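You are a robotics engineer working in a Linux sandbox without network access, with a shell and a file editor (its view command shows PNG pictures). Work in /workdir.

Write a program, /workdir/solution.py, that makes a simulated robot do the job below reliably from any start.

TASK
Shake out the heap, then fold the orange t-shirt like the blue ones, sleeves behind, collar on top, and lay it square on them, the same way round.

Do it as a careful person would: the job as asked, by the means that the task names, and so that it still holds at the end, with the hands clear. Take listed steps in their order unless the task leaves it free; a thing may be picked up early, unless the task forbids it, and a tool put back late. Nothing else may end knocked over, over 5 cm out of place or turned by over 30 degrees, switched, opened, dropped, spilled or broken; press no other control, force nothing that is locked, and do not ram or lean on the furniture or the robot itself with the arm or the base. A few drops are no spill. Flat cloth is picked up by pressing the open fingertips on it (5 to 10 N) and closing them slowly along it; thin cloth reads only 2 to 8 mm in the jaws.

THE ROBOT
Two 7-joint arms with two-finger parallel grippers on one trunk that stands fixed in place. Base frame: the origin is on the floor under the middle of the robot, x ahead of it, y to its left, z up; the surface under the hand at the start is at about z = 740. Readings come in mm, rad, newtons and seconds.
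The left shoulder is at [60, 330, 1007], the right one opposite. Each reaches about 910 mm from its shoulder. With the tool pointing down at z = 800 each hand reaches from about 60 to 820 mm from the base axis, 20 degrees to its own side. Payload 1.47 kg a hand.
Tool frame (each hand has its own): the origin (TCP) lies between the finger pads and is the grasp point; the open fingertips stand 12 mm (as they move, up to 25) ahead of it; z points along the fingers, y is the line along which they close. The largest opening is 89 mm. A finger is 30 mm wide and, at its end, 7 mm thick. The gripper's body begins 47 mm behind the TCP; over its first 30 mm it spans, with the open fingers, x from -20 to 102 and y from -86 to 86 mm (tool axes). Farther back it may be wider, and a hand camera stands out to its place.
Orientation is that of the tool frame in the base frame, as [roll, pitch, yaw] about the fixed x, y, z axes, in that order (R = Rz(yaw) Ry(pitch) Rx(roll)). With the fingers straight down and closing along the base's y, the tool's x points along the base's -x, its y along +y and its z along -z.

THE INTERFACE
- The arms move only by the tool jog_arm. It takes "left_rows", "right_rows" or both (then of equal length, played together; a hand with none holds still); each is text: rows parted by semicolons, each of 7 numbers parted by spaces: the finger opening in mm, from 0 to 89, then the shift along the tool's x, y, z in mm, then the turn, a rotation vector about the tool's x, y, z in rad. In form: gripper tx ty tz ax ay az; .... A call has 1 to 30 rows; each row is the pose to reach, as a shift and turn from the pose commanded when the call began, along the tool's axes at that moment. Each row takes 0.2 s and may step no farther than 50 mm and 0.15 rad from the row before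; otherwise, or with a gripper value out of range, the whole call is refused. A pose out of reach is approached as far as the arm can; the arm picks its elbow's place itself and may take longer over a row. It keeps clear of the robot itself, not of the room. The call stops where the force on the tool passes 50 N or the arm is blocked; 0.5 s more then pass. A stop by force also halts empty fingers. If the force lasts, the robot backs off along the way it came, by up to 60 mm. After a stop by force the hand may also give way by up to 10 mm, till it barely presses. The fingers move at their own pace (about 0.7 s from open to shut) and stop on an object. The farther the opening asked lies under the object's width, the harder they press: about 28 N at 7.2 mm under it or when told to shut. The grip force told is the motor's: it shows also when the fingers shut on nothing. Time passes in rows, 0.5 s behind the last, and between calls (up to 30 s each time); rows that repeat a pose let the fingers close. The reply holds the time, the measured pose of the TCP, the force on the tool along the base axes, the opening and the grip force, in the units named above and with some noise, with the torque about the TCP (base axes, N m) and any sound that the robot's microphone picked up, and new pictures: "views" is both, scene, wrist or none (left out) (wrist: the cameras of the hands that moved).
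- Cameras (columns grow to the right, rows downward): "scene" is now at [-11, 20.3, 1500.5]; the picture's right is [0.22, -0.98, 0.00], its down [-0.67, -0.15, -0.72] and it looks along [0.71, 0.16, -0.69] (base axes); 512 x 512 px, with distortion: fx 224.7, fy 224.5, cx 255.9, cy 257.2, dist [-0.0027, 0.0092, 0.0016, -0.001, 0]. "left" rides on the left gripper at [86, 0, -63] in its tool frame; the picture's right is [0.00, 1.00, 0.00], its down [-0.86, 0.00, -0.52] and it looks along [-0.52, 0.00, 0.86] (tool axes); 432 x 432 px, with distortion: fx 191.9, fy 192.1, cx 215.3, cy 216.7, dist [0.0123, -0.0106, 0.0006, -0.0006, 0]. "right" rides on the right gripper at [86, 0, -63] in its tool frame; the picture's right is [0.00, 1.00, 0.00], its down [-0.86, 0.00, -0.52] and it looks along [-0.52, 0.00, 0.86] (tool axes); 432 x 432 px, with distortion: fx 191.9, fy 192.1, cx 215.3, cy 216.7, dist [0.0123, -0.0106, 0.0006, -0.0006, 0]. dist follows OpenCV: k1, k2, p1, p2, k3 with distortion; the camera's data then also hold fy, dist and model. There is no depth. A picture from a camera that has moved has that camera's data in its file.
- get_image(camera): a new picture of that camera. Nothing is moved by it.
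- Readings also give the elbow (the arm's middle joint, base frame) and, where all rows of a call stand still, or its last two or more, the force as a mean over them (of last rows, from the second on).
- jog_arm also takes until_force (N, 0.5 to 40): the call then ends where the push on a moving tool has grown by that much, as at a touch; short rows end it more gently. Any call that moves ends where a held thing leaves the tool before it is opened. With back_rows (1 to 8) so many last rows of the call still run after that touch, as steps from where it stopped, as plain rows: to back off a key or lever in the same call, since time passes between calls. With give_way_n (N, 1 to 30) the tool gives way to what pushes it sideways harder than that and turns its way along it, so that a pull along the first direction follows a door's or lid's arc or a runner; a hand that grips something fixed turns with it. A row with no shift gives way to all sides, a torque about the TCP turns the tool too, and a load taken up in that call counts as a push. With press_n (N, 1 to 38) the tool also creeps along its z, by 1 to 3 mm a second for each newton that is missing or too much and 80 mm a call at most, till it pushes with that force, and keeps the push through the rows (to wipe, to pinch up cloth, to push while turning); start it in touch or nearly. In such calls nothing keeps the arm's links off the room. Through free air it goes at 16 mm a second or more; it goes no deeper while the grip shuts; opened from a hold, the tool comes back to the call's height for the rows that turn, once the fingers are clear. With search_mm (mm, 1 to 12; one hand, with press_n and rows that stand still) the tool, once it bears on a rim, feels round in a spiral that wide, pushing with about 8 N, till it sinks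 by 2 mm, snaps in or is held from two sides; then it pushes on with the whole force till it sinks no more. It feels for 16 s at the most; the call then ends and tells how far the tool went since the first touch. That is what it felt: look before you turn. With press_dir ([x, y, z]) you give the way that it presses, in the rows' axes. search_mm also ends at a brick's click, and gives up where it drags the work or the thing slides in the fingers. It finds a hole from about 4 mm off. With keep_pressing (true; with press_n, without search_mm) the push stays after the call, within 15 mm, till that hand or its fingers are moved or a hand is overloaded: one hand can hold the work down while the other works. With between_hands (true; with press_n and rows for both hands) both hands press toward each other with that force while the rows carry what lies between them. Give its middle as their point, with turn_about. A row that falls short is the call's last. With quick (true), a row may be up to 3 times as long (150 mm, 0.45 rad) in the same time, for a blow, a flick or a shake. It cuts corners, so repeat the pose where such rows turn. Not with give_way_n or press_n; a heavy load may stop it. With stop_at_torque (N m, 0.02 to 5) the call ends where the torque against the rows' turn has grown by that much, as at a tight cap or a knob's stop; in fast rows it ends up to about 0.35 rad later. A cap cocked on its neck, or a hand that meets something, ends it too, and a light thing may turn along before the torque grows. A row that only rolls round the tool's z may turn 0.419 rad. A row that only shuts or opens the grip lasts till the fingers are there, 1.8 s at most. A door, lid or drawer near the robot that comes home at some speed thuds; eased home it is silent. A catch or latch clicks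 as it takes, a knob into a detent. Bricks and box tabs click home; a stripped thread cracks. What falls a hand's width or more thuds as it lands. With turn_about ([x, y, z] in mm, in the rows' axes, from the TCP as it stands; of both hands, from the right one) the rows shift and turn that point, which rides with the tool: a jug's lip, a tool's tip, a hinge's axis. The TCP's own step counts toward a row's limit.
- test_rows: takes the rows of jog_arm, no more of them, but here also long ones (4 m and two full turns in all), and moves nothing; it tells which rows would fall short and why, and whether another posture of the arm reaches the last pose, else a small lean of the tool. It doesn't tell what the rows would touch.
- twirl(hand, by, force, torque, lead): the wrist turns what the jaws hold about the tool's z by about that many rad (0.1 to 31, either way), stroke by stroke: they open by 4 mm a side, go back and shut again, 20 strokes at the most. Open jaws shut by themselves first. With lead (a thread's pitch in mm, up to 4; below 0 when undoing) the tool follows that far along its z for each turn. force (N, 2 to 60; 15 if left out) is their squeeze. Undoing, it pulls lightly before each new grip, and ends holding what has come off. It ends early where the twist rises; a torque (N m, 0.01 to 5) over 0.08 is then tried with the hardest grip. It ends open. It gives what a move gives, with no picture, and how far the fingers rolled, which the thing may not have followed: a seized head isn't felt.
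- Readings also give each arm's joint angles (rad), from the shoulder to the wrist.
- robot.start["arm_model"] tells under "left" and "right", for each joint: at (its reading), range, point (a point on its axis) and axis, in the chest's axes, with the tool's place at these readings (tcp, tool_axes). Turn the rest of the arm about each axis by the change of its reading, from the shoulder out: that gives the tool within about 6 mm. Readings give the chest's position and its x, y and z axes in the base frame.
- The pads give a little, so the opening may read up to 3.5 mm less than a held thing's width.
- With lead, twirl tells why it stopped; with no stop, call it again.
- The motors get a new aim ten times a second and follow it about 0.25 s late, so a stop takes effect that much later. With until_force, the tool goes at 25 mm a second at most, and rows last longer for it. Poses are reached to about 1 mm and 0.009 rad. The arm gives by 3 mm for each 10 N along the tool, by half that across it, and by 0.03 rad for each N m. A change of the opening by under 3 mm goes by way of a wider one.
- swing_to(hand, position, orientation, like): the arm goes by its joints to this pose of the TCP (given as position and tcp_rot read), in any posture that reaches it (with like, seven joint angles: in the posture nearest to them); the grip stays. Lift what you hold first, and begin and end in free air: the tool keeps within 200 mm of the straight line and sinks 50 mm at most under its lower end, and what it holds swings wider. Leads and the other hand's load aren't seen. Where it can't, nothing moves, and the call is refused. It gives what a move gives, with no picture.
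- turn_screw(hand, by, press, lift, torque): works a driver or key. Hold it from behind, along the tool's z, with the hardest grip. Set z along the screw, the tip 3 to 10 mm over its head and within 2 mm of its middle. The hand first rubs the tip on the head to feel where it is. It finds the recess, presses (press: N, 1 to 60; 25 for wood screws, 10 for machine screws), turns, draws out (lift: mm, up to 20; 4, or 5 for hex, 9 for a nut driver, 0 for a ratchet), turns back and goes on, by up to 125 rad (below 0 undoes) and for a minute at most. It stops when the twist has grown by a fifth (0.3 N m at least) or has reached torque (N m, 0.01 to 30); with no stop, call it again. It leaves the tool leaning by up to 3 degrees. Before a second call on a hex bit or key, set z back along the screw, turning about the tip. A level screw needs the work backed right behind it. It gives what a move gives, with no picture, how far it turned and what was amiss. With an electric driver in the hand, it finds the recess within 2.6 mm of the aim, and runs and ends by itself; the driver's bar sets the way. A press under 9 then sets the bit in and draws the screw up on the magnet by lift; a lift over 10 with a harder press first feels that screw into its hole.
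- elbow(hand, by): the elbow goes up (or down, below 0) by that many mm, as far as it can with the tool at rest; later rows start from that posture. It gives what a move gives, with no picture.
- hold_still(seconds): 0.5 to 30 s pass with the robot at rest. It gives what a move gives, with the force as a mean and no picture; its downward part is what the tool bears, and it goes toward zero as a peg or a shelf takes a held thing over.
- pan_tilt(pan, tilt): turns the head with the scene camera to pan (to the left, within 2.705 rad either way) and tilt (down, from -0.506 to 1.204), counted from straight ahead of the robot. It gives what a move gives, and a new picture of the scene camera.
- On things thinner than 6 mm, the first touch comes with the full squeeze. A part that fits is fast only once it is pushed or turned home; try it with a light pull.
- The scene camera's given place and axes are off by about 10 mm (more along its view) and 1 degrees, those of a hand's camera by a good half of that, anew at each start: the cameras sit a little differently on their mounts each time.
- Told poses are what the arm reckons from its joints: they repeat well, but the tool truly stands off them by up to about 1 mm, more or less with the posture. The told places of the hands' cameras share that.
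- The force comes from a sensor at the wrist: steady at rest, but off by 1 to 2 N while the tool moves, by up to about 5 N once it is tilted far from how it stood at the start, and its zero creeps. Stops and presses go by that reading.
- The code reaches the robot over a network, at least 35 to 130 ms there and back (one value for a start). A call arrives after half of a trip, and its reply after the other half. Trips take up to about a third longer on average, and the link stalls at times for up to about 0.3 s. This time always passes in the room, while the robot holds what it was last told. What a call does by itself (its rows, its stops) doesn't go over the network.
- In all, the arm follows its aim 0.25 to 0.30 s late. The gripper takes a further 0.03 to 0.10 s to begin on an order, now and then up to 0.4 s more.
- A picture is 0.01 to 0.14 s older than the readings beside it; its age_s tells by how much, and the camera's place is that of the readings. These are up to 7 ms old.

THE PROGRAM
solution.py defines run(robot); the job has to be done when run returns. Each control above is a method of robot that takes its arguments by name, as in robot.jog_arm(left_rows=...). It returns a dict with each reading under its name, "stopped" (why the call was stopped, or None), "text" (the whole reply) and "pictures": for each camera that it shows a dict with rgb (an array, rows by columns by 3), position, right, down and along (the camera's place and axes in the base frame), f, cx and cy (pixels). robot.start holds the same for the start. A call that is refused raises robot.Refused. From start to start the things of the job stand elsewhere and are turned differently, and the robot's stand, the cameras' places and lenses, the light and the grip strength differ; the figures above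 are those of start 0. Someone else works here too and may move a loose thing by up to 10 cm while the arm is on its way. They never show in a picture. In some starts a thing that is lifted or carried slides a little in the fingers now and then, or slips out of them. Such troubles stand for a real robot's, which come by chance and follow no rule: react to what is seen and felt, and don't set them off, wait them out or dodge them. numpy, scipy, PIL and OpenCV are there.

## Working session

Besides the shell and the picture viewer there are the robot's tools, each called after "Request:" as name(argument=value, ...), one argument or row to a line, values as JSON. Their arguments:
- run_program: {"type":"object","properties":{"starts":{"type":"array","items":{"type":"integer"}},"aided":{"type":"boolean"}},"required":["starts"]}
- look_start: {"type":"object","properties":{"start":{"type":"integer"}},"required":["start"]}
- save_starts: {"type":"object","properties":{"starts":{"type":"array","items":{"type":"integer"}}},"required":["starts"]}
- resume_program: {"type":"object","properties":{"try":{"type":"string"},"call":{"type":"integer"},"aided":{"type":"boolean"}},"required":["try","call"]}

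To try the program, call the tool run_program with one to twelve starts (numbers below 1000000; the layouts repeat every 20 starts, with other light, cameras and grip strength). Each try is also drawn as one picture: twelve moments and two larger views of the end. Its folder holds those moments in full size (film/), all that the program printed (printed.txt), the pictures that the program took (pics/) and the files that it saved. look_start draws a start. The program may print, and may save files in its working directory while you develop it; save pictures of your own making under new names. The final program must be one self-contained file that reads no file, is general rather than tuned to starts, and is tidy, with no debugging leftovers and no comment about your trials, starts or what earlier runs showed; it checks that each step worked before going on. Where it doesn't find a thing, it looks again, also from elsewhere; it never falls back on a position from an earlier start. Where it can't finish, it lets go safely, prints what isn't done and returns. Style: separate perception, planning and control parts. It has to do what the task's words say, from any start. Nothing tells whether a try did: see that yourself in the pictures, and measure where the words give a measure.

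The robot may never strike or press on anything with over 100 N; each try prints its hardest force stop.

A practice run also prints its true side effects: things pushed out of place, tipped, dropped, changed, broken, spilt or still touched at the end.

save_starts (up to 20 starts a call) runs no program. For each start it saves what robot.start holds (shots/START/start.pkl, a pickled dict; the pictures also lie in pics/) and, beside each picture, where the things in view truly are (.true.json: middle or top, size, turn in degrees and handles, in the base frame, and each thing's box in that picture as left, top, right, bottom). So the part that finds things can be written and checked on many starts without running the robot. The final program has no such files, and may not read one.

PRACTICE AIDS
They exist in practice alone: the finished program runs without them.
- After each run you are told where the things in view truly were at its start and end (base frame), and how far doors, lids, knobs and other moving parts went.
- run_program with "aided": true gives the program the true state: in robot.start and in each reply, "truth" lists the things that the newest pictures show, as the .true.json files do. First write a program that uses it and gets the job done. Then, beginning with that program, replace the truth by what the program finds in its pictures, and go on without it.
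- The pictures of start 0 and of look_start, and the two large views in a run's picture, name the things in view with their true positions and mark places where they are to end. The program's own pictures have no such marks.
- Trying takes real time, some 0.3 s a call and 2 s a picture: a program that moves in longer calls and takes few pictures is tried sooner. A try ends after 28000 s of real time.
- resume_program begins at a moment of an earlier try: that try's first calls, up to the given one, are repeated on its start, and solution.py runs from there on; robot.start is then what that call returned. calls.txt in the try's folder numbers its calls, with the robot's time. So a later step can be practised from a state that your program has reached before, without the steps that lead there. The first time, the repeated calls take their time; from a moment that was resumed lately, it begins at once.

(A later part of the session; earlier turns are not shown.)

```bash
cd /workdir; wc -l src/*.py; cat src/h_task.py
```

```text
   63 src/a_geom.py
  138 src/b_camera.py
  136 src/c_map.py
  149 src/d_lie.py
   95 src/d_pile.py
  167 src/e_control.py
  248 src/f_skills.py
  150 src/g_plan.py
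  341 src/h_task.py
 1487 total
# ---------------------------------------------------------------------------------------
# The job
# ---------------------------------------------------------------------------------------

PATIENCE = 1900                 # seconds after which no new attempt is begun
ATTEMPTS = 20


class Job:
    def __init__(self, robot):
        self.hands = Hands(robot)
        self.arms = self.hands.arms
        self.lane = 100.0           # the shirt is worked on along this y, clear of the pile
        self.heaps = 0
        self.pile_points = None
        self.pile = None            # the pile as last measured
        self.home = None            # the pile's frame before it was turned
        self.on_pile = False

    # -- looking ------------------------------------------------------------------------

    def spot(self, colour):
        """The points of the pile's top shirt, as the head's camera sees them."""
        self.hands.park(*HANDS)
        for pan in (0.0, -0.5, 0.5):
            blob = colour_blob(self.hands.glance(pan), colour, TABLE_Z + 40)[2]
            if blob is not None:
                return MAP_XY[blob]
        raise Setback('the pile is nowhere to be seen')

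    def measure_pile(self, colour):
        for height in (440, 520):
            middle = self.spot(colour).mean(0)
            views = [self.hands.look(middle + [0, aside], height, 'right') for aside in (-90, 90)]
            pile = find_pile(views, colour, self.pile.top if colour is is_orange else TABLE_Z)
            if pile:
                return pile
        raise Setback('no folded shirt shows on the pile')

    def survey(self, z=TABLE_Z + 4):
        """Find the shirt with the head's camera, then look at it from above."""
        self.hands.park(*HANDS)
        for pan in (0.0, -0.5, 0.5):
            scene = self.hands.glance(pan)
            top = TopView([scene], z)
            if top.area > 8000:
                top = TopView([self.hands.look((top.points.min(0) + top.points.max(0)) / 2), scene], z)
                if top.area > 8000:
                    return top
        raise Setback('the shirt is nowhere to be seen')

    def can_pinch(self, hand, grasp):
        return can_pinch(hand, grasp, self.hands.table, self.pile_points)

    # -- shaking out --------------------------------------------------------------------

    def shake_and_trail(self, hand, low):
        """Shake the shirt by one point, then draw it out to the left with its lowest point trailing."""
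        high = Goal((500, 0, TABLE_Z + 630), SIDE[hand] * np.pi)
        tip = self.arms.state[hand][:3]
        self.hands.carry({hand: [Goal(tip + [0, 0, 130]), high]}, step=80)
        dip = Goal(np.add(high.tip, [0, 0, -95]))
        self.hands.carry({hand: [dip, high, dip, high, dip] + [high] * 4}, step=100)
        self.hands.carry({hand: [Goal((500, 610 - low, TABLE_Z + low))]})

    def pinch_trailing_end(self, hand):
        rightward = np.array([0, -1.0])
        rough = shirt_in(self.hands.glance()).extreme(rightward)
        self.arms.move({hand: [Goal(at(rough - [40, 20], TABLE_Z + 190), SIDE[hand] * np.pi, 60, (0.25, 0))]},
                       step=120)
        top = shirt_in(self.hands.view(hand))
        grasp = tip_grasp(top, top.extreme(rightward, rough, 120))
        if not self.can_pinch(hand, grasp):
            raise Setback('the end of the shirt is out of reach')
        self.hands.pinch({hand: grasp})

    def hang_heap(self, top):
        """Go from lowest point to lowest point, to two corners that are far apart."""
        hand, grasp = plan_heap_grasp(top, self.can_pinch, self.heaps)
        self.heaps += 1
        self.hands.pinch({hand: grasp})
        self.shake_and_trail(hand, 200 if hand == 'left' else 330)
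        self.hands.open(*HANDS)
        self.hands.park(*HANDS)
        self.pinch_trailing_end('left')
        self.shake_and_trail('left', 250)
        self.pinch_trailing_end('right')
        span = Span(self.hands)
        span.width = 380
        span.go((470, self.lane + 40, 1150, 0), step=60)

    def hang_by_cuffs(self, grasps):
        self.hands.pinch(grasps)
        span = Span(self.hands)
        span.width = min(span.width - 30, 410)
        span.go((*span.middle[:2], TABLE_Z + 120, span.angle), (470, self.lane + 40, 1190, 0), step=60)

    def hang_by_hem(self, grasps):
        """Lift the shirt by two corners; tells whether they are as far apart as those of a hem."""
        self.hands.pinch(grasps)
        span = Span(self.hands)
        span.width = min(span.width, 300) - 10
        span.go((*span.middle[:2], TABLE_Z + 200, span.angle), (500, self.lane, 1260, 0), step=60)
        return 305 < span.tighten(430, 45) < 395

    def shake_and_lay(self):
        span = Span(self.hands)
        span.tighten(580, 15)
        span.shake()
        y, end = self.lane + 40, np.interp(span.width, [500, 550], [750, 700])
        span.go((295, y, 1160, 0), (295, y, 1160, 0), (end - 90, y, 795, 0), (end, y, 780, 0))
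        self.hands.open(*HANDS)

    def shake_by_hem(self):
        span = Span(self.hands)
        span.width = min(span.width, HEM_SPAN)
        span.shake()
        return span

    def change_hands(self, span):
        """Put the shirt down face up with its hem to the left, and take each corner with the other hand."""
        quarter, start, end = np.pi / 2, self.lane - 220, 100
        span.go((540, start, 1260, quarter), (540, start + 25, TABLE_Z + 330, quarter),
                (540, end, TABLE_Z + 22, quarter))
        corners = [self.arms.state[hand][:2].copy() for hand in HANDS]
        self.hands.let_go({hand: np.array([0, 1.0]) for hand in HANDS})
        self.hands.open(*HANDS)
        top = shirt_in(self.hands.look((540, end - 40), 400))
        corners = [top.extreme(np.array([way, 1.0]), corner) for way, corner in zip((-1, 1), corners)]
        self.hands.park(*HANDS)
        return self.hang_by_hem(plan_hem_grasps(top, corners, -quarter, (np.pi, -np.pi)))

    def lay_face_down(self):
        """Lay the shirt out by its hem, which stays in the hands; returns its frame, or None."""
        hem = np.array([840, self.lane])
        span = self.shake_by_hem()
        face_up = shows_print(TopView([self.hands.glance()], TABLE_Z + 150))
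        for _ in range(3):
            if face_up:
                if not self.change_hands(span):
                    break
                span = self.shake_by_hem()
            span.go(*[(350, self.lane, 1260, 0)] * 2)
            span.go((390, self.lane, 1200, 0), (770, self.lane, 830, 0), (*hem, 800, 0), step=110)
            top = shirt_in(self.hands.glance())
            (frame, fit), face_up = find_laid_out(top, hem), shows_print(top)
            if fit > 0.905 and shoulder_drop(top, frame) < 50 and not face_up:
                return frame
            span.go((600, self.lane, 1050, 0), (500, self.lane, 1260, 0), step=60)
            if fit < 0.885:
                break
            span.shake()
        return None

    def spread(self):
        """Lift and lay the shirt by ever better corners, until it can be laid out by its hem."""
        kind = None
        for _ in range(6):
            top = self.survey()
            lies = [lie for lie in recognise(top) if lie.kind != kind]
            kind, grasps = plan_lift(top, lies, self.can_pinch)
            self.hands.park(*HANDS)
            if kind is None:
                self.hang_heap(top)
            elif kind == 'cuffs':
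                self.hang_by_cuffs(grasps)
            elif not self.hang_by_hem(grasps):
                kind = None
            elif frame := self.lay_face_down():
                return frame
            self.shake_and_lay()
        raise Setback('the shirt does not shake out')

    # -- folding ------------------------------------------------------------------------

    def look_at_folds(self, frame, hand=None, z=TABLE_Z + 4):
        return shirt_in(self.hands.look(frame.world((0, 120)), 380, hand), z)

    def fold_in_half(self, frame):
        half = Span(self.hands).width / 2
        self.hands.turn_over({hand: (at(frame.world((SIDE[hand] * half, 20)), TABLE_Z + 18),
                                     self.arms.state[hand][3] + frame.angle) for hand in HANDS}, tilt=0.24)
        self.hands.let_go({hand: -frame.v for hand in HANDS}, opening=18)
        self.hands.open(*HANDS)
        top = self.look_at_folds(frame)
        frame, length = find_half_folded(top, frame)
        if abs(length - HEM[1] / 2) > 22:
            raise Setback('the fold in half is askew')
        return frame, top

    def fold_side(self, hand, frame, top, wanted):
        """Turn a side over by its sleeve, see where its crease is, and draw that in to its place."""
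        side = SIDE[hand]
        grasp = plan_side_grasp(top, frame, side)
        self.hands.park(OTHER[hand])
        u, v = frame.local(self.hands.pinch({hand: grasp})[hand])
        over = frame.world((2 * side * CREASE - u, v))
        self.hands.turn_over({hand: (at(over, TABLE_Z + 34), self.arms.state[hand][3])}, rise=0.35, tilt=0)
        crease = find_crease(shirt_in(self.hands.glance(), TABLE_Z + 14), frame, side)
        end = over + grasp.inward * plan_draw_in(crease, wanted)
        self.hands.carry({hand: [Goal(at(end, TABLE_Z + 28), lean=-grasp.inward * 0.5)]}, step=20)
        self.hands.let_go({hand: grasp.inward}, opening=18)
        self.hands.open(hand)

    def fold(self, frame):
        frame, top = self.fold_in_half(frame)
        self.fold_side('left', frame, top, CREASE)
        top = self.look_at_folds(frame, 'right', TABLE_Z + 12)
        excess = (find_crease(top, frame, SIDE['left']) or CREASE) - CREASE
        self.fold_side('right', frame, top, CREASE - 0.6 * excess)
        return frame

    # -- stacking -----------------------------------------------------------------------

    def turn_pile(self, target):
        self.hands.park('left')
        self.hands.push('right', plan_push(self.pile, target))
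        self.pile = self.pile._replace(frame=target)

    def bring_pile_within_reach(self):
        for _ in range(3):
            self.pile = self.measure_pile(is_blue)
            target = plan_pile_turn(self.pile)
            if target is None:
                return
            self.home = self.home or self.pile.frame
            self.turn_pile(target)
        raise Setback('the pile is out of reach')

    def turn_pile_back(self):
        for _ in range(3):
            if self.home is None or abs(wrap(self.home.angle - self.pile.frame.angle)) < 0.17:
                return
            self.turn_pile(self.home)
            self.pile = self.pile._replace(frame=self.measure_pile(is_orange if self.on_pile else is_blue).frame)
        raise Setback('the pile does not turn')

    def pick_up(self, top, packet):
        """Hang the packet by both ends of its fold; returns how far apart the hands hold it."""
        grasps = plan_packet_grasps(top, packet)
        left, right = (grasps[hand].edge for hand in HANDS)
        fold, apart = Frame((left + right) / 2, packet.frame.angle), distance(left, right)
        self.hands.park(*HANDS)
        self.hands.pinch({'right': grasps['right']})
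        self.hands.carry({'right': [Goal(self.arms.state['right'][:3] + [0, 0, 6], lean=fold.u * 0.45)]})
        self.arms.move({'left': [Goal(at(left + fold.u * 70, 900), grasps['left'].yaw, 50)]}, step=120)
        self.hands.pinch({'left': grasps['left']})
        held = packet.length - PACKET_GRIP
        stations = [(-PACKET_GRIP - back, TABLE_Z + up, 0)
                    for back, up in ((10, 40), (90, 150), (170, held), (190, held + 75))]
        self.hands.carry(plan_packet_way(fold, apart, stations, self.hands.table), step=35)
        return apart

    def lay_on_pile(self, packet, apart):
        """Lay the hanging packet on the pile collar first, which turns it face up, and stroke its fold flat.

        What still hangs is kept plumb, so that the sleeves do not swing out from behind.
        """
        def way(*stations, grip=None):
            stations = [(v, self.pile.top + up, lean) for v, up, lean in stations]
            return plan_packet_way(self.pile.frame, apart, stations, self.hands.table, grip)

        half, hang = packet.length / 2, packet.length - 12
        end = PACKET_GRIP + 5 - half
        self.on_pile = True
        self.hands.carry(way((half, hang + 28, 0.55), (half + OVERSHOOT - 12, hang + 22, 0.6),
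                             (half + OVERSHOOT - 12, hang - 32, 0.6)), step=30)
        self.hands.carry(way((half - 38, hang - 50, 0.4), (half - 88, hang - 98, 0.2), (end + 72, 92, 0.2),
                             (end + 22, 41, 0.25), (end, 22, 0.28)), step=18)
        self.arms.move(way((end - 10, 25, 0.22), (end - 21, 25, 0.1), (end - 27, 16, 0), (end - 64, 15, 0), grip=24),
                       step=12)
        self.hands.open(*HANDS)

    def stack(self, frame):
        self.bring_pile_within_reach()
        top = self.look_at_folds(frame, z=TABLE_Z + 12)
        packet = find_packet(top, frame.angle)
        if max(abs(packet.width - self.pile.width), abs(packet.length - self.pile.length)) > 35 or packet.fill < 0.88:
            raise Setback('the folds are askew')
        self.lay_on_pile(packet, self.pick_up(top, packet))
        fault = find_fault(self.measure_pile(is_orange), self.pile)
        if fault:
            raise Setback(f'the shirt {fault}')
        if has_moved(self.pile, self.hands.look(self.pile.frame.origin, 440, 'right')):
            raise Setback('the pile has moved from under the shirt')

    # -- beginning and ending an attempt ------------------------------------------------

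    def put_down(self):
        """Lower whatever is still held onto the table, and let go of it."""
        held = [hand for hand in HANDS if self.hands.holds(hand) and self.arms.tip(hand)[2] > TABLE_Z + 130]
        free = [hand for hand in HANDS if hand not in held]
        self.hands.open(*free)
        if held:
            self.hands.park(*free)
            shift = (550, self.lane) - np.mean([self.arms.state[hand][:2] for hand in held], 0)
            self.arms.move({hand: [Goal(at(self.arms.state[hand][:2] + shift, z))
                                   for z in (self.arms.state[hand][2], TABLE_Z + 100)] for hand in held})
            self.hands.open(*held)

    def fetch_from_pile(self):
        middle = self.survey(self.pile.top).deepest()
        hand = 'left' if middle[1] > 0 else 'right'
        self.hands.park(OTHER[hand])
        self.hands.pinch_from_above(hand, middle)
        self.hands.carry({hand: [Goal(at(middle, TABLE_Z + 550))]})
        self.put_down()
        self.on_pile = False

    def attempt(self):
        if self.hands.table is None:
            self.hands.calibrate()
        if self.on_pile:
            self.fetch_from_pile()
        self.pile_points = self.spot(is_blue)
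        self.lane = max(100.0, self.pile_points[:, 1].max() + 300)
        self.stack(self.fold(self.spread()))

    def succeeds(self, step):
        try:
            step()
        except (Setback, self.hands.robot.Refused, ValueError) as setback:
            print(f'Setback: {setback}.')
            self.put_down()
            return False
        return True


def run(robot):
    job = Job(robot)
    try:
        done = any(job.succeeds(job.attempt) for _ in range(ATTEMPTS) if job.arms.readings['time_s'] < PATIENCE)
    except Breakdown as breakdown:
        print(f'Breakdown: {breakdown}.')
        job.put_down()
        done = False
    if not done:
        print('Not done: the orange t-shirt does not lie neatly folded on the pile.')
    if not job.succeeds(job.turn_pile_back):
        print('Not done: the pile may not be turned back to how it stood.')
    job.hands.park(*HANDS)
```

```bash
cd /workdir; cat src/e_control.py; cat dev/go.sh; cat dev/sub.py
```

```text
# ---------------------------------------------------------------------------------------
# Control: the arms
# ---------------------------------------------------------------------------------------

TIP = 25.0                      # the shut fingertips stand this far ahead of the TCP
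WRIST_TO_TIP = 271.6
SHOULDERS = {hand: np.array([60.0, 330.0 * SIDE[hand], 1007.0]) for hand in HANDS}
DOWNWARD = Rotation.from_matrix(np.diag([-1.0, 1.0, -1.0]))

Goal = namedtuple('Goal', 'tip yaw grip lean', defaults=(None,) * 4)
Goal.__doc__ = """Where the fingertips go; `lean` is the way and angle that they point off straight down.

What is left out stays as it is, but a new place without a lean means an upright hand.
"""


def pointing(lean):
    angle = np.linalg.norm(lean)
    return np.r_[np.asarray(lean) * np.sinc(angle / np.pi), -np.cos(angle)]


def stretch(hand, tip, axis):
    """How far the arm is stretched with the tool along `axis`, as a share of its reach."""
    wrist = np.asarray(tip) - WRIST_TO_TIP * axis - SHOULDERS[hand]
    along = wrist @ axis
    return np.hypot(np.linalg.norm(wrist - along * axis) - 76, along) / 632


def tool_rotation(hand, state):
    """The tool's turn for (x, y, z, yaw, lean x, lean y), leaning outward as reach needs."""
    wanted = Rotation.from_rotvec([state[5], -state[4], 0]) * Rotation.from_euler('z', state[3]) * DOWNWARD
    axis = wanted.apply([0, 0, 1.0])
    if stretch(hand, state[:3], axis) < 1:
        return wanted
    hinge = at(-perp(unit(state[:2] - SHOULDERS[hand][:2])), 0)
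    angles = np.arange(0, 1.7, 0.01)[:, None]
    axes = (axis * np.cos(angles) + np.cross(hinge, axis) * np.sin(angles)
            + hinge * (hinge @ axis) * (1 - np.cos(angles)))
    needs = np.array([stretch(hand, state[:3], leant) for leant in axes])
    least = np.argmax(needs < 1) if needs.min() < 1 else needs.argmin()
    return Rotation.from_rotvec(hinge * angles[least]) * wanted


def lean_of(rotation):
    axis = rotation.apply([0, 0, 1.0])
    return unit(axis[:2]) * np.arccos(np.clip(-axis[2], -1, 1))


class Arms:
    """Moves both hands along lists of goals and keeps the latest readings."""

    def __init__(self, robot):
        self.robot, self.readings = robot, dict(robot.start)
        self.grip = {hand: round(self.width(hand)) if self.width(hand) > 20 else 0 for hand in HANDS}
        self.state, self.rotation = {}, {}
        for hand in HANDS:
            self.adopt(hand, SIDE[hand] * (self.readings[hand + '_joint angles'][6] + 2.6))

    def width(self, hand):
        return self.readings[hand + '_width']

    def force(self, hand):
        return np.array(self.readings[hand + '_ft_force'])

    def turn(self, hand):
        return Rotation.from_euler('xyz', self.readings[hand + '_tcp_rot'])

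    def tip(self, hand):
        return np.array(self.readings[hand + '_position']) + self.turn(hand).apply([0, 0, TIP])

    def adopt(self, hand, yaw_near):
        """Take the measured pose as the commanded one."""
        rotation = self.rotation[hand] = self.turn(hand)
        lean = lean_of(rotation)
        yaw = heading((Rotation.from_rotvec([-lean[1], lean[0], 0]) * rotation).apply([-1.0, 0, 0]))
        self.state[hand] = np.r_[self.tip(hand), yaw_near + wrap(yaw - yaw_near), lean]

    def aim(self, hand, state, goal):
        """The state that a goal leads to."""
        state = state.copy()
        if goal.tip is not None:
            state[:3], state[4:] = goal.tip, 0
        if goal.yaw is not None:
            state[3] = goal.yaw
        if goal.lean is not None:
            state[4:] = goal.lean
        return state

    def path(self, goals, step, turn):
        """Rows of (state, rotation, grip) for each hand, played together."""
        state, rotation, grip = dict(self.state), dict(self.rotation), dict(self.grip)
        rows = {hand: [] for hand in goals}
        for leg in range(max(map(len, goals.values()))):
            ends, turns, cost = {}, {}, 1e-9
            for hand, way in goals.items():
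                goal = way[min(leg, len(way) - 1)]
                ends[hand] = self.aim(hand, state[hand], goal)
                grip[hand] = grip[hand] if goal.grip is None else goal.grip
                length = distance(ends[hand][:3], state[hand][:3])
                keys = Rotation.concatenate([rotation[hand]] + [
                    tool_rotation(hand, between) for between in np.linspace(state[hand], ends[hand], 9)[1:]])
                turns[hand] = Slerp(np.linspace(0, 1, 9), keys)
                cost = np.maximum(cost, (keys[:-1].inv() * keys[1:]).magnitude() / turn)
                cost = np.maximum(cost, length / 8 / step)
            total = np.r_[0, np.cumsum(cost)]
            count = max(1, int(np.ceil(total[-1] - 1e-4)))
            for share in np.interp(np.arange(1, count + 1) / count * total[-1], total, np.linspace(0, 1, 9)):
                for hand in goals:
                    rotation[hand] = turns[hand](share)
                    rows[hand].append((state[hand] + (ends[hand] - state[hand]) * share, rotation[hand], grip[hand]))
            state = ends
        return rows

    def row_text(self, hand, rows):
        back = self.rotation[hand].inv()
        start = self.state[hand][:3] - self.rotation[hand].apply([0, 0, TIP])
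        numbers = [[grip, *back.apply(state[:3] - rotation.apply([0, 0, TIP]) - start),
                    *(back * rotation).as_rotvec()] for state, rotation, grip in rows]
        return '; '.join(' '.join(f'{n:.4f}' for n in row) for row in numbers)

    def is_off(self, hand):
        return (distance(self.state[hand][:3], self.tip(hand)) > 6
                or (self.rotation[hand].inv() * self.turn(hand)).magnitude() > 0.04)

    def move(self, goals, step=45.0, **options):
        """Follow the goals of each hand at `step` mm a row; tells whether all were reached."""
        if step > 45:
            options['quick'] = True
        rows = self.path(goals, step, 0.36 if step > 45 else 0.125)
        for first in range(0, len(next(iter(rows.values()))), 30):
            part = {hand: way[first:first + 30] for hand, way in rows.items()}
            texts = {hand + '_rows': self.row_text(hand, way) for hand, way in part.items()}
            self.readings.update(self.robot.jog_arm(**texts, **options))
            stopped = self.readings['stopped']
            for hand, way in part.items():
                state, self.rotation[hand], self.grip[hand] = way[-1]
                self.state[hand] = state.copy()
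                if 'press_n' in options:
                    give = 0.3 * abs(self.force(hand)[2]) * self.rotation[hand].apply([0, 0, 1.0])
                    self.state[hand][:3] = self.tip(hand) + give
            if not stopped and any(map(self.is_off, part)):
                self.readings.update(self.robot.hold_still(seconds=0.5))
            astray = [hand for hand in part if stopped or self.is_off(hand)]
            for hand in astray:
                self.adopt(hand, self.state[hand][3])
            if astray:
                return False
        return True

    def reach(self, goals, step=45.0):
        """Move, and go for the last goals once more if they were missed in free air."""
        if not self.move(goals, step) and all(np.linalg.norm(self.force(hand)) < 8 for hand in goals):
            self.move({hand: way[-1:] for hand, way in goals.items()}, min(step, 45))
        return all(distance(self.tip(hand), way[-1].tip) < 15 for hand, way in goals.items())

    def swing(self, hand, goal, like):
        """Go by the joints to an upright pose, in the posture nearest to `like`."""
        rotation = Rotation.from_euler('z', goal.yaw) * DOWNWARD
        try:
            self.readings.update(self.robot.swing_to(
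                hand=hand, position=(goal.tip - rotation.apply([0, 0, TIP])).tolist(),
                orientation=rotation.as_euler('xyz').tolist(), like=like))
        except self.robot.Refused:
            return
        self.adopt(hand, goal.yaw)


cd /workdir; cat src/*.py dev/hooks.py dev/$1.py > solution.py; python3 -m pyflakes solution.py 2>/dev/null | head; python3 -c "import solution"; date
def sub(f,a,b,n=1):
    f='/workdir/src/'+f+'.py' if '/' not in f else f
    s=open(f).read();assert s.count(a)>=1,(f,a);open(f,'w').write(s.replace(a,b) if n==0 else s.replace(a,b,n))
```

```bash
cd /workdir; cat src/f_skills.py src/a_geom.py; cat dev/hooks.py dev/full.py
```

```text
# ---------------------------------------------------------------------------------------
# Control: looking, pinching and letting go
# ---------------------------------------------------------------------------------------

EMPTY_JAWS = 0.55
ONE_LAYER = 1.45                # the jaws read less than this on a single layer of cloth
PINCH_FORCE = 7
ELBOW_UP = [-0.2, -0.5, 0.0, 2.2, 0.0, 1.4, -0.2]
Grasp = namedtuple('Grasp', 'edge inward depth thickness yaw dip least', defaults=(18, 3, None, 0.0, EMPTY_JAWS))
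Grasp.__doc__ = """A pinch of the last `depth` mm of cloth at `edge`, closing along `inward`.

The outer finger dips by the angle `dip`, and the shut jaws have to read more than `least`.
"""


class Setback(Exception):
    """A step did not work, and the shirt has to be looked at afresh."""


class Breakdown(Exception):
    """The robot cannot go on."""


def shirt_in(view, z=TABLE_Z + 4):
    top = TopView([view], z)
    if top.area < 2000:
        raise Setback('the shirt is not in view')
    return top


def closing_yaw(hand, way):
    """The yaw near the middle of the wrist's range at which the jaws close along `way`."""
    yaw = heading(way) - np.pi / 2
    return yaw + np.pi * np.round((SIDE[hand] * (np.pi + 0.3) - yaw) / np.pi)


def level_lean(hand, tip, closing):
    """The least lean that reaches `tip` and keeps both fingertips at one height."""
    way = perp(closing)
    way *= np.sign(way @ (tip[:2] - SHOULDERS[hand][:2]))
    for angle in np.arange(0, 0.9, 0.02):
        if stretch(hand, tip, pointing(way * angle)) < 0.99:
            return way * angle
    return None


class Hands:
    """The robot's basic skills with cloth."""

    def __init__(self, robot):
        self.robot, self.arms = robot, Arms(robot)
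        self.fixes = {name: np.zeros(6) for name in HANDS + ('scene',)}
        self.table, self.pan = None, None

    def view(self, name):
        return View(name, self.robot.get_image(camera=name)['pictures'][name], self.fixes[name])

    def glance(self, pan=0.0):
        """A view of the table from the head."""
        if pan != self.pan:
            self.robot.pan_tilt(pan=pan, tilt=0.8)
            self.pan = pan
        return self.view('scene')

    def parked(self, hand):
        return Goal((400, 400 * SIDE[hand], 1050), np.pi * SIDE[hand], 40)

    def park(self, *hands):
        """Take hands out of the way, and bring arms that have wandered back to elbow-up."""
        hands = [hand for hand in hands if distance(self.arms.state[hand][:3], self.parked(hand).tip) > 5]
        if hands:
            self.arms.move({hand: [self.parked(hand)] for hand in hands}, step=120)
        for hand in hands:
            if np.abs(np.array(self.arms.readings[hand + '_joint angles']) - ELBOW_UP).max() > 0.7:
                self.arms.swing(hand, self.parked(hand), ELBOW_UP)

    def calibrate(self):
        views = []
        for (x, y, z), yaw, lean in (((430, 350, 1060), 0.5, 0), ((400, 400, 900), 1, 0.1),
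                                     ((430, 380, 920), 1.5, 0), ((520, 350, 1060), 1, 0.45)):
            self.arms.move({hand: [Goal((x, y * SIDE[hand], z), yaw * np.pi * SIDE[hand], 89, (lean, 0))]
                            for hand in HANDS}, step=120)
            views += [self.view(hand) for hand in HANDS]
        self.fixes, self.table = calibrate(views + [self.glance()])

    def look(self, centre, height=480, hand=None):
        """The table round `centre`, seen from `height` above it by a hand's camera."""
        hand = hand or ('left' if centre[1] > -40 else 'right')
        tip = (np.clip(centre[0] - 55 - 0.1 * height, 300, 600), centre[1], TABLE_Z + height - 112)
        self.park(*HANDS)
        self.arms.move({hand: [Goal(tip, np.pi * SIDE[hand], 89, (0.35, 0))]}, step=120)
        return self.view(hand)

    def holds(self, hand, least=EMPTY_JAWS):
        return self.arms.grip[hand] == 0 and least < self.arms.width(hand) < 30

    def carry(self, goals, step=45.0):
        """Move hands that hold the cloth, and make sure that they still do."""
        self.arms.reach(goals, step)
        if not all(map(self.holds, goals)):
            raise Setback('the cloth slipped out of the fingers')

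    def pinch(self, grasps):
        """Pinch until each hand has cloth, deeper after a miss; returns the points that are held."""
        held = {}
        for _ in range(3):
            for hand, edge in self.pinch_once(grasps).items():
                if self.holds(hand, grasps[hand].least):
                    held[hand] = edge + grasps[hand].inward * grasps[hand].depth
            grasps = {hand: grasp._replace(depth=grasp.depth + 8) for hand, grasp in grasps.items() if hand not in held}
            if not grasps:
                return held
            self.let_go({hand: -grasp.inward for hand, grasp in grasps.items()})
        raise Setback('the fingers did not get the cloth')

    def pinch_once(self, grasps, floor=TABLE_Z, margin=14):
        """Pinch up the cloth's edge, with the outer finger sweeping in along the bare table."""
        poses = {}
        for hand, grasp in grasps.items():
            lean = level_lean(hand, at(grasp.edge + grasp.inward * 10, floor), grasp.inward)
            if lean is None:
                raise Setback('the cloth is out of reach')
            yaw = closing_yaw(hand, grasp.inward) if grasp.yaw is None else grasp.yaw
            poses[hand] = yaw, lean, grasp.depth + margin + 7

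        def goal(hand, edge, height, shut=0.0):
            grasp, (yaw, lean, opening) = grasps[hand], poses[hand]
            sine = np.sin(np.linalg.norm(lean))
            opening *= 1 - shut
            xy = edge + grasp.inward * (grasp.depth - opening / 2) + unit(lean) * min(25 * sine, 10)
            step = opening / 2 * np.sin(grasp.dip)
            z = floor + 15 * sine + max(step + 1, grasp.thickness - step) + height
            return Goal(at(xy, z), yaw, opening, lean + grasp.inward * grasp.dip)

        if not self.arms.reach({hand: [goal(hand, grasp.edge, 56)] for hand, grasp in grasps.items()}, step=100):
            raise Setback('the hand could not get over the cloth')
        if any(self.arms.width(hand) < 10 for hand in grasps):
            raise Breakdown('the fingers do not open')
        edges = {}
        for hand, grasp in grasps.items():
            close_up = TopView([self.view(hand)], floor + grasp.thickness)
            edges[hand] = close_up.edge(grasp.edge, -grasp.inward)
            if edges[hand] is None:
                raise Setback('the cloth is not where it was')
        self.arms.move({hand: [goal(hand, edges[hand], 16), goal(hand, edges[hand], 0)]
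                        for hand, grasp in grasps.items()}, step=40)
        strokes = (0, 0, 0.04, 0.28, 0.52, 0.76, 0.92, 1)
        self.arms.move({hand: [goal(hand, edges[hand], 0, shut) for shut in strokes]
                        for hand, grasp in grasps.items()}, press_n=PINCH_FORCE)
        return edges

    def pinch_from_above(self, hand, xy):
        """Pinch up cloth that lies at an unknown height."""
        yaw = closing_yaw(hand, perp(xy - SHOULDERS[hand][:2]))
        self.arms.move({hand: [Goal(at(xy, TABLE_Z + 125), yaw, 50)]}, step=100)
        self.arms.move({hand: [Goal(at(xy, TABLE_Z))]}, step=6, until_force=4)
        lean = self.arms.state[hand][4:]
        self.arms.move({hand: [Goal(None, None, grip, lean) for grip in (50, 50, 40, 30, 20, 10, 0)]},
                       press_n=PINCH_FORCE)
        if not self.holds(hand):
            raise Setback('the fingers did not get the cloth')

    def push(self, hand, way):
        """Come down beside a thing at the first goal, push it along the others and lift off."""
        def raised(goal, height):
            return goal._replace(tip=goal.tip + [0, 0, height])

        if self.arms.move({hand: [raised(way[0], 150), raised(way[0], 60)]}, step=100):
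            self.arms.move({hand: way[:1]}, step=6, until_force=6)
        short = self.arms.state[hand][2] - way[0].tip[2]
        if short > 9:
            raise Setback('the hand could not get beside the pile')
        self.arms.move({hand: [raised(goal, short + 1) for goal in way[1:]]}, step=12)
        self.arms.move({hand: [raised(way[-1], 150)]})

    def let_go(self, away, opening=22, slide=30):
        """Open a little and draw each hand out level, which strokes the pinched edge flat."""
        goals = {}
        for hand, way in away.items():
            tip, lean = self.arms.state[hand][:3], self.arms.state[hand][4:]
            goals[hand] = [Goal(tip + at(way * along, up), None, opening, lean)
                           for along, up in ((2, 1), (4, 2), (slide / 2, 2), (slide, 3), (slide + 10, 45))]
        self.arms.move(goals, step=45)

    def turn_over(self, moves, rise=0.3, tilt=0.55):
        """Carry pinched edges over in an arc; `moves` has each hand's end point and yaw."""
        goals = {}
        for hand, (end, yaw) in moves.items():
            start = self.arms.state[hand]
            chord = end - start[:3]
            goals[hand] = []
            for angle in np.linspace(0, np.pi, 6)[1:]:
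                share = (1 - np.cos(angle)) / 2
                height = rise * np.linalg.norm(chord) * np.sin(angle) + 10 * (share < 1)
                lean = start[4:] * (1 - share) - unit(chord[:2]) * tilt * share
                goals[hand].append(Goal(start[:3] + chord * share + [0, 0, height],
                                        start[3] + (yaw - start[3]) * share, None, lean))
        self.carry(goals, step=35)

    def open(self, *hands):
        """Let go of whatever is held, and lift the hands off it."""
        goals = {}
        for hand in hands:
            tip, lean = self.arms.state[hand][:3], self.arms.state[hand][4:]
            goals[hand] = [Goal(grip=40)] * 2 + [Goal(at(tip, max(tip[2], TABLE_Z + 160)), lean=lean)]
        if goals:
            self.arms.move(goals, step=60)


class Span:
    """Both hands, holding the cloth between them."""

    def __init__(self, hands):
        self.hands, self.arms = hands, hands.arms
        left, right = (self.arms.state[hand][:3] for hand in HANDS)
        self.middle, self.width = (left + right) / 2, distance(left[:2], right[:2])
        self.angle = heading(left - right) - np.pi / 2
        self.yaws = {hand: self.arms.state[hand][3] - self.angle for hand in HANDS}

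    def goals(self, stations):
        """Each station has the (x, y, z) of the middle and the way that the span faces."""
        return {hand: [Goal(at((x, y) + perp(direction(angle)) * SIDE[hand] * self.width / 2, z),
                            SIDE[hand] * np.clip(SIDE[hand] * (self.yaws[hand] + angle), 0.2, 5.0))
                       for x, y, z, angle in stations] for hand in HANDS}

    def go(self, *stations, step=45.0):
        way = []
        for station in stations:
            legs = int(abs(station[3] - self.angle) / 0.4) + 1
            way += list(np.linspace(np.r_[self.middle, self.angle], station, legs + 1)[1:])
            self.middle, self.angle = np.array(station[:3], float), station[3]
        self.hands.carry(self.goals(way), step)

    def tighten(self, widest, slack):
        """Part the hands until the cloth is taut, then ease it by `slack`; returns the taut width."""
        self.width = widest
        self.arms.move(self.goals([(*self.middle, self.angle)]), step=6, until_force=3)
        taut = distance(*(self.arms.tip(hand) for hand in HANDS))
        self.width = taut - slack
        self.go((*self.middle, self.angle))
        return taut

    def shake(self):
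        high = (*self.middle, self.angle)
        low = (*(self.middle + [25, 0, -70]), self.angle)
        self.go(high, low, high, low, high, high, high, step=100)


"""Shake out a heaped t-shirt, fold it like the ones on the pile and lay it on them.

Lengths are in mm and angles in rad, in the robot's base frame.  On a shirt, u runs
across it from its middle line and v runs from the top of the neck towards the hem.
"""
from collections import namedtuple

import cv2
import numpy as np
from scipy import ndimage
from scipy.optimize import least_squares, minimize
from scipy.spatial.transform import Rotation, Slerp

HANDS = ('left', 'right')
SIDE = {'left': 1, 'right': -1}
OTHER = {'left': 'right', 'right': 'left'}
TABLE_Z = 740.0


def unit(vector):
    vector = np.asarray(vector, float)
    return vector / max(np.linalg.norm(vector), 1e-9)


def perp(vector):
    return np.array([-vector[1], vector[0]], float)


def heading(vector):
    return np.arctan2(vector[1], vector[0])


def direction(angle):
    return np.array([np.cos(angle), np.sin(angle)])


def wrap(angle):
    return (angle + np.pi) % (2 * np.pi) - np.pi


def distance(a, b):
    return np.linalg.norm(np.asarray(a, float) - b, axis=-1)


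def at(xy, z):
    return np.array([xy[0], xy[1], z], float)


class Frame:
    """A shirt's (u, v) axes on the table: where its neck is and which way its hem lies."""

    def __init__(self, origin, angle):
        self.origin, self.angle = np.asarray(origin, float), angle
        self.v = direction(angle)
        self.u = perp(self.v)

    def world(self, uv):
        return self.origin + np.asarray(uv, float) @ np.array([self.u, self.v])

    def local(self, xy):
        return (np.asarray(xy, float) - self.origin) @ np.array([self.u, self.v]).T


import pickle, time, os, builtins
def log(*a):
    with open('log.txt','a') as f: builtins.print(*a,file=f)
np.set_printoptions(suppress=True,precision=1,linewidth=200)
STD=('time_s','left_','right_','chest','head','left joints','right joints','truth')
class Spy:
    def __init__(s,r): s.r=r; s.start=r.start; s.Refused=r.Refused; s.n=0; s.t0=time.time(); s.hands=None; s.tee=None; s.truth=None
    def __getattr__(s,name):
        f=getattr(s.r,name)
        def call(**k):
            rep=f(**k); s.n+=1
            import sys
            fr=sys._getframe(1);st=[]
            while fr and len(st)<4:
                if fr.f_code.co_name not in('move','view','glance','carry','<listcomp>','<dictcomp>','<genexpr>','g_','succeeds','attempt','<lambda>'): st.append(fr.f_code.co_name)
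                if fr.f_code.co_name=='run': break
                fr=fr.f_back
            if name=='get_image':
                c=k['camera'];s.truth=rep.get('truth')
                pickle.dump(dict(rep['pictures'][c],name=c,truth=rep.get('truth'),fix=s.hands.fixes[c] if s.hands else np.zeros(6),tag='/'.join(st)),open(f'{s.n:03d}_{c}.pkl','wb'))
                t=[t for t in rep.get('truth') or [] if 'orange' in t['name']]
                s.tee=t[0] if t else s.tee
                log(s.n,'pic',c,'/'.join(st[:3]),*([t[0]['own_corners'],t[0]['neck'],t[0]['lies_open']] if t else []))
            elif 'left_position' in rep:
                def tip(h): return np.round(np.array(rep[h+'_position'])+Rotation.from_euler('xyz',rep[h+'_tcp_rot']).apply([0,0,25])).astype(int).tolist()
                log(s.n,f"[{time.time()-s.t0:.0f}s sim {rep['time_s']:.1f}]",'/'.join(st[:3]),*[f"{h[0]}:{tip(h)} w{rep[h+'_width']} F{rep[h+'_ft_force']} j{np.array(rep[h+'_joint angles'])}" for h in HANDS if name!='jog_arm' or h+'_rows' in k],*[x[:140] for x in rep['text'].split('\n') if not x.startswith(STD)])
            else: log(s.n,name,rep['text'][:400])
            return rep
        return call
def dev_hands(robot,cached=True):
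    spy=Spy(robot);hands=Hands(spy);spy.hands=hands
    pic=robot.get_image(camera='scene')['pictures']['scene'];spy.n+=1
    fn=f"/workdir/dev/cal/{pic['f']:.2f}_{pic['cx']:.2f}.pkl"
    if cached and os.path.exists(fn): hands.fixes,hands.table=pickle.load(open(fn,'rb'))
    else:
        hands.calibrate()
        try: pickle.dump((hands.fixes,hands.table),open(fn,'wb'))
        except Exception as e: log('nosave',e)
    log('cal',hands.table,{k:np.r_[v[:3]*1000,v[3:]] for k,v in hands.fixes.items()})
    return hands
def note(*a): log('NOTE',*[round(float(x),3) if isinstance(x,float) else x for x in a])
CACHED=True
_init=Job.__init__
def _dev_init(self,robot):
    _init(self,robot);self.hands=dev_hands(robot,CACHED);self.arms=self.hands.arms
Job.__init__=_dev_init
def print(*a):
    builtins.print(*a);note('PRINT',*a)
def logged(name,fmt,owner=None):
    f=getattr(owner,name) if owner else globals()[name]
    def g_(*a,**k):
        r=f(*a,**k)
        try: note(name,*(fmt(r,*a) if r is not None else [None]))
        except Exception as e: note(name,'ERR',e)
        return r
    if owner: setattr(owner,name,g_)
    else: globals()[name]=g_
fr_=lambda f:(f.origin,float(f.angle))
logged('recognise',lambda r,top:(top.area,[(l.kind,np.round(l.corners).tolist()) for l in r]))
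logged('plan_lift',lambda r,*a:r[:1])
logged('find_laid_out',lambda r,top,hem:(*fr_(r[0]),'fit',r[1],'drop',shoulder_drop(top,r[0]),'print',shows_print(top)))
logged('find_half_folded',lambda r,*a:(*fr_(r[0]),r[1]))
logged('find_packet',lambda r,*a:(*fr_(r.frame),*r[1:]))
logged('find_pile',lambda r,*a:(*fr_(r.frame),np.array(r[1:4]),r.print,'bulge',bulge(r),'fill',cv2.contourArea(r.outline.astype(np.float32))/r.width/r.length))
def _edges(r,shirt,pile):
    b=pile.frame.local(shirt.frame.world(shirt.outline));w=np.array([pile.width,pile.length])/2
    return r,'edges',b.min(0)+w,b.max(0)-w,wrap(shirt.frame.angle-pile.frame.angle)
_ff=find_fault
def find_fault(shirt,pile):
    r=_ff(shirt,pile);note('find_fault',*_edges(r,shirt,pile));return r
logged('find_crease',lambda r,*a:[r])
_off=Arms.is_off
def _is_off(s,h):
    r=_off(s,h)
    if r: log('  off',h,s.state[h][:3]-s.tip(h),(s.rotation[h].inv()*s.turn(h)).as_rotvec()*1000)
    return r
Arms.is_off=_is_off
logged('has_moved',lambda r,*a:[r])
logged('plan_pile_turn',lambda r,p:(*fr_(r),r.angle-p.frame.angle))
logged('tighten',lambda r,*a:[r],Span)
PATIENCE=300
CACHED=False
_pu=Job.pick_up
def pick_up(self,*a):
    r=_pu(self,*a);self.hands.view('left');return r
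Job.pick_up=pick_up
_run=run
def run(robot):
    _run(robot)
```

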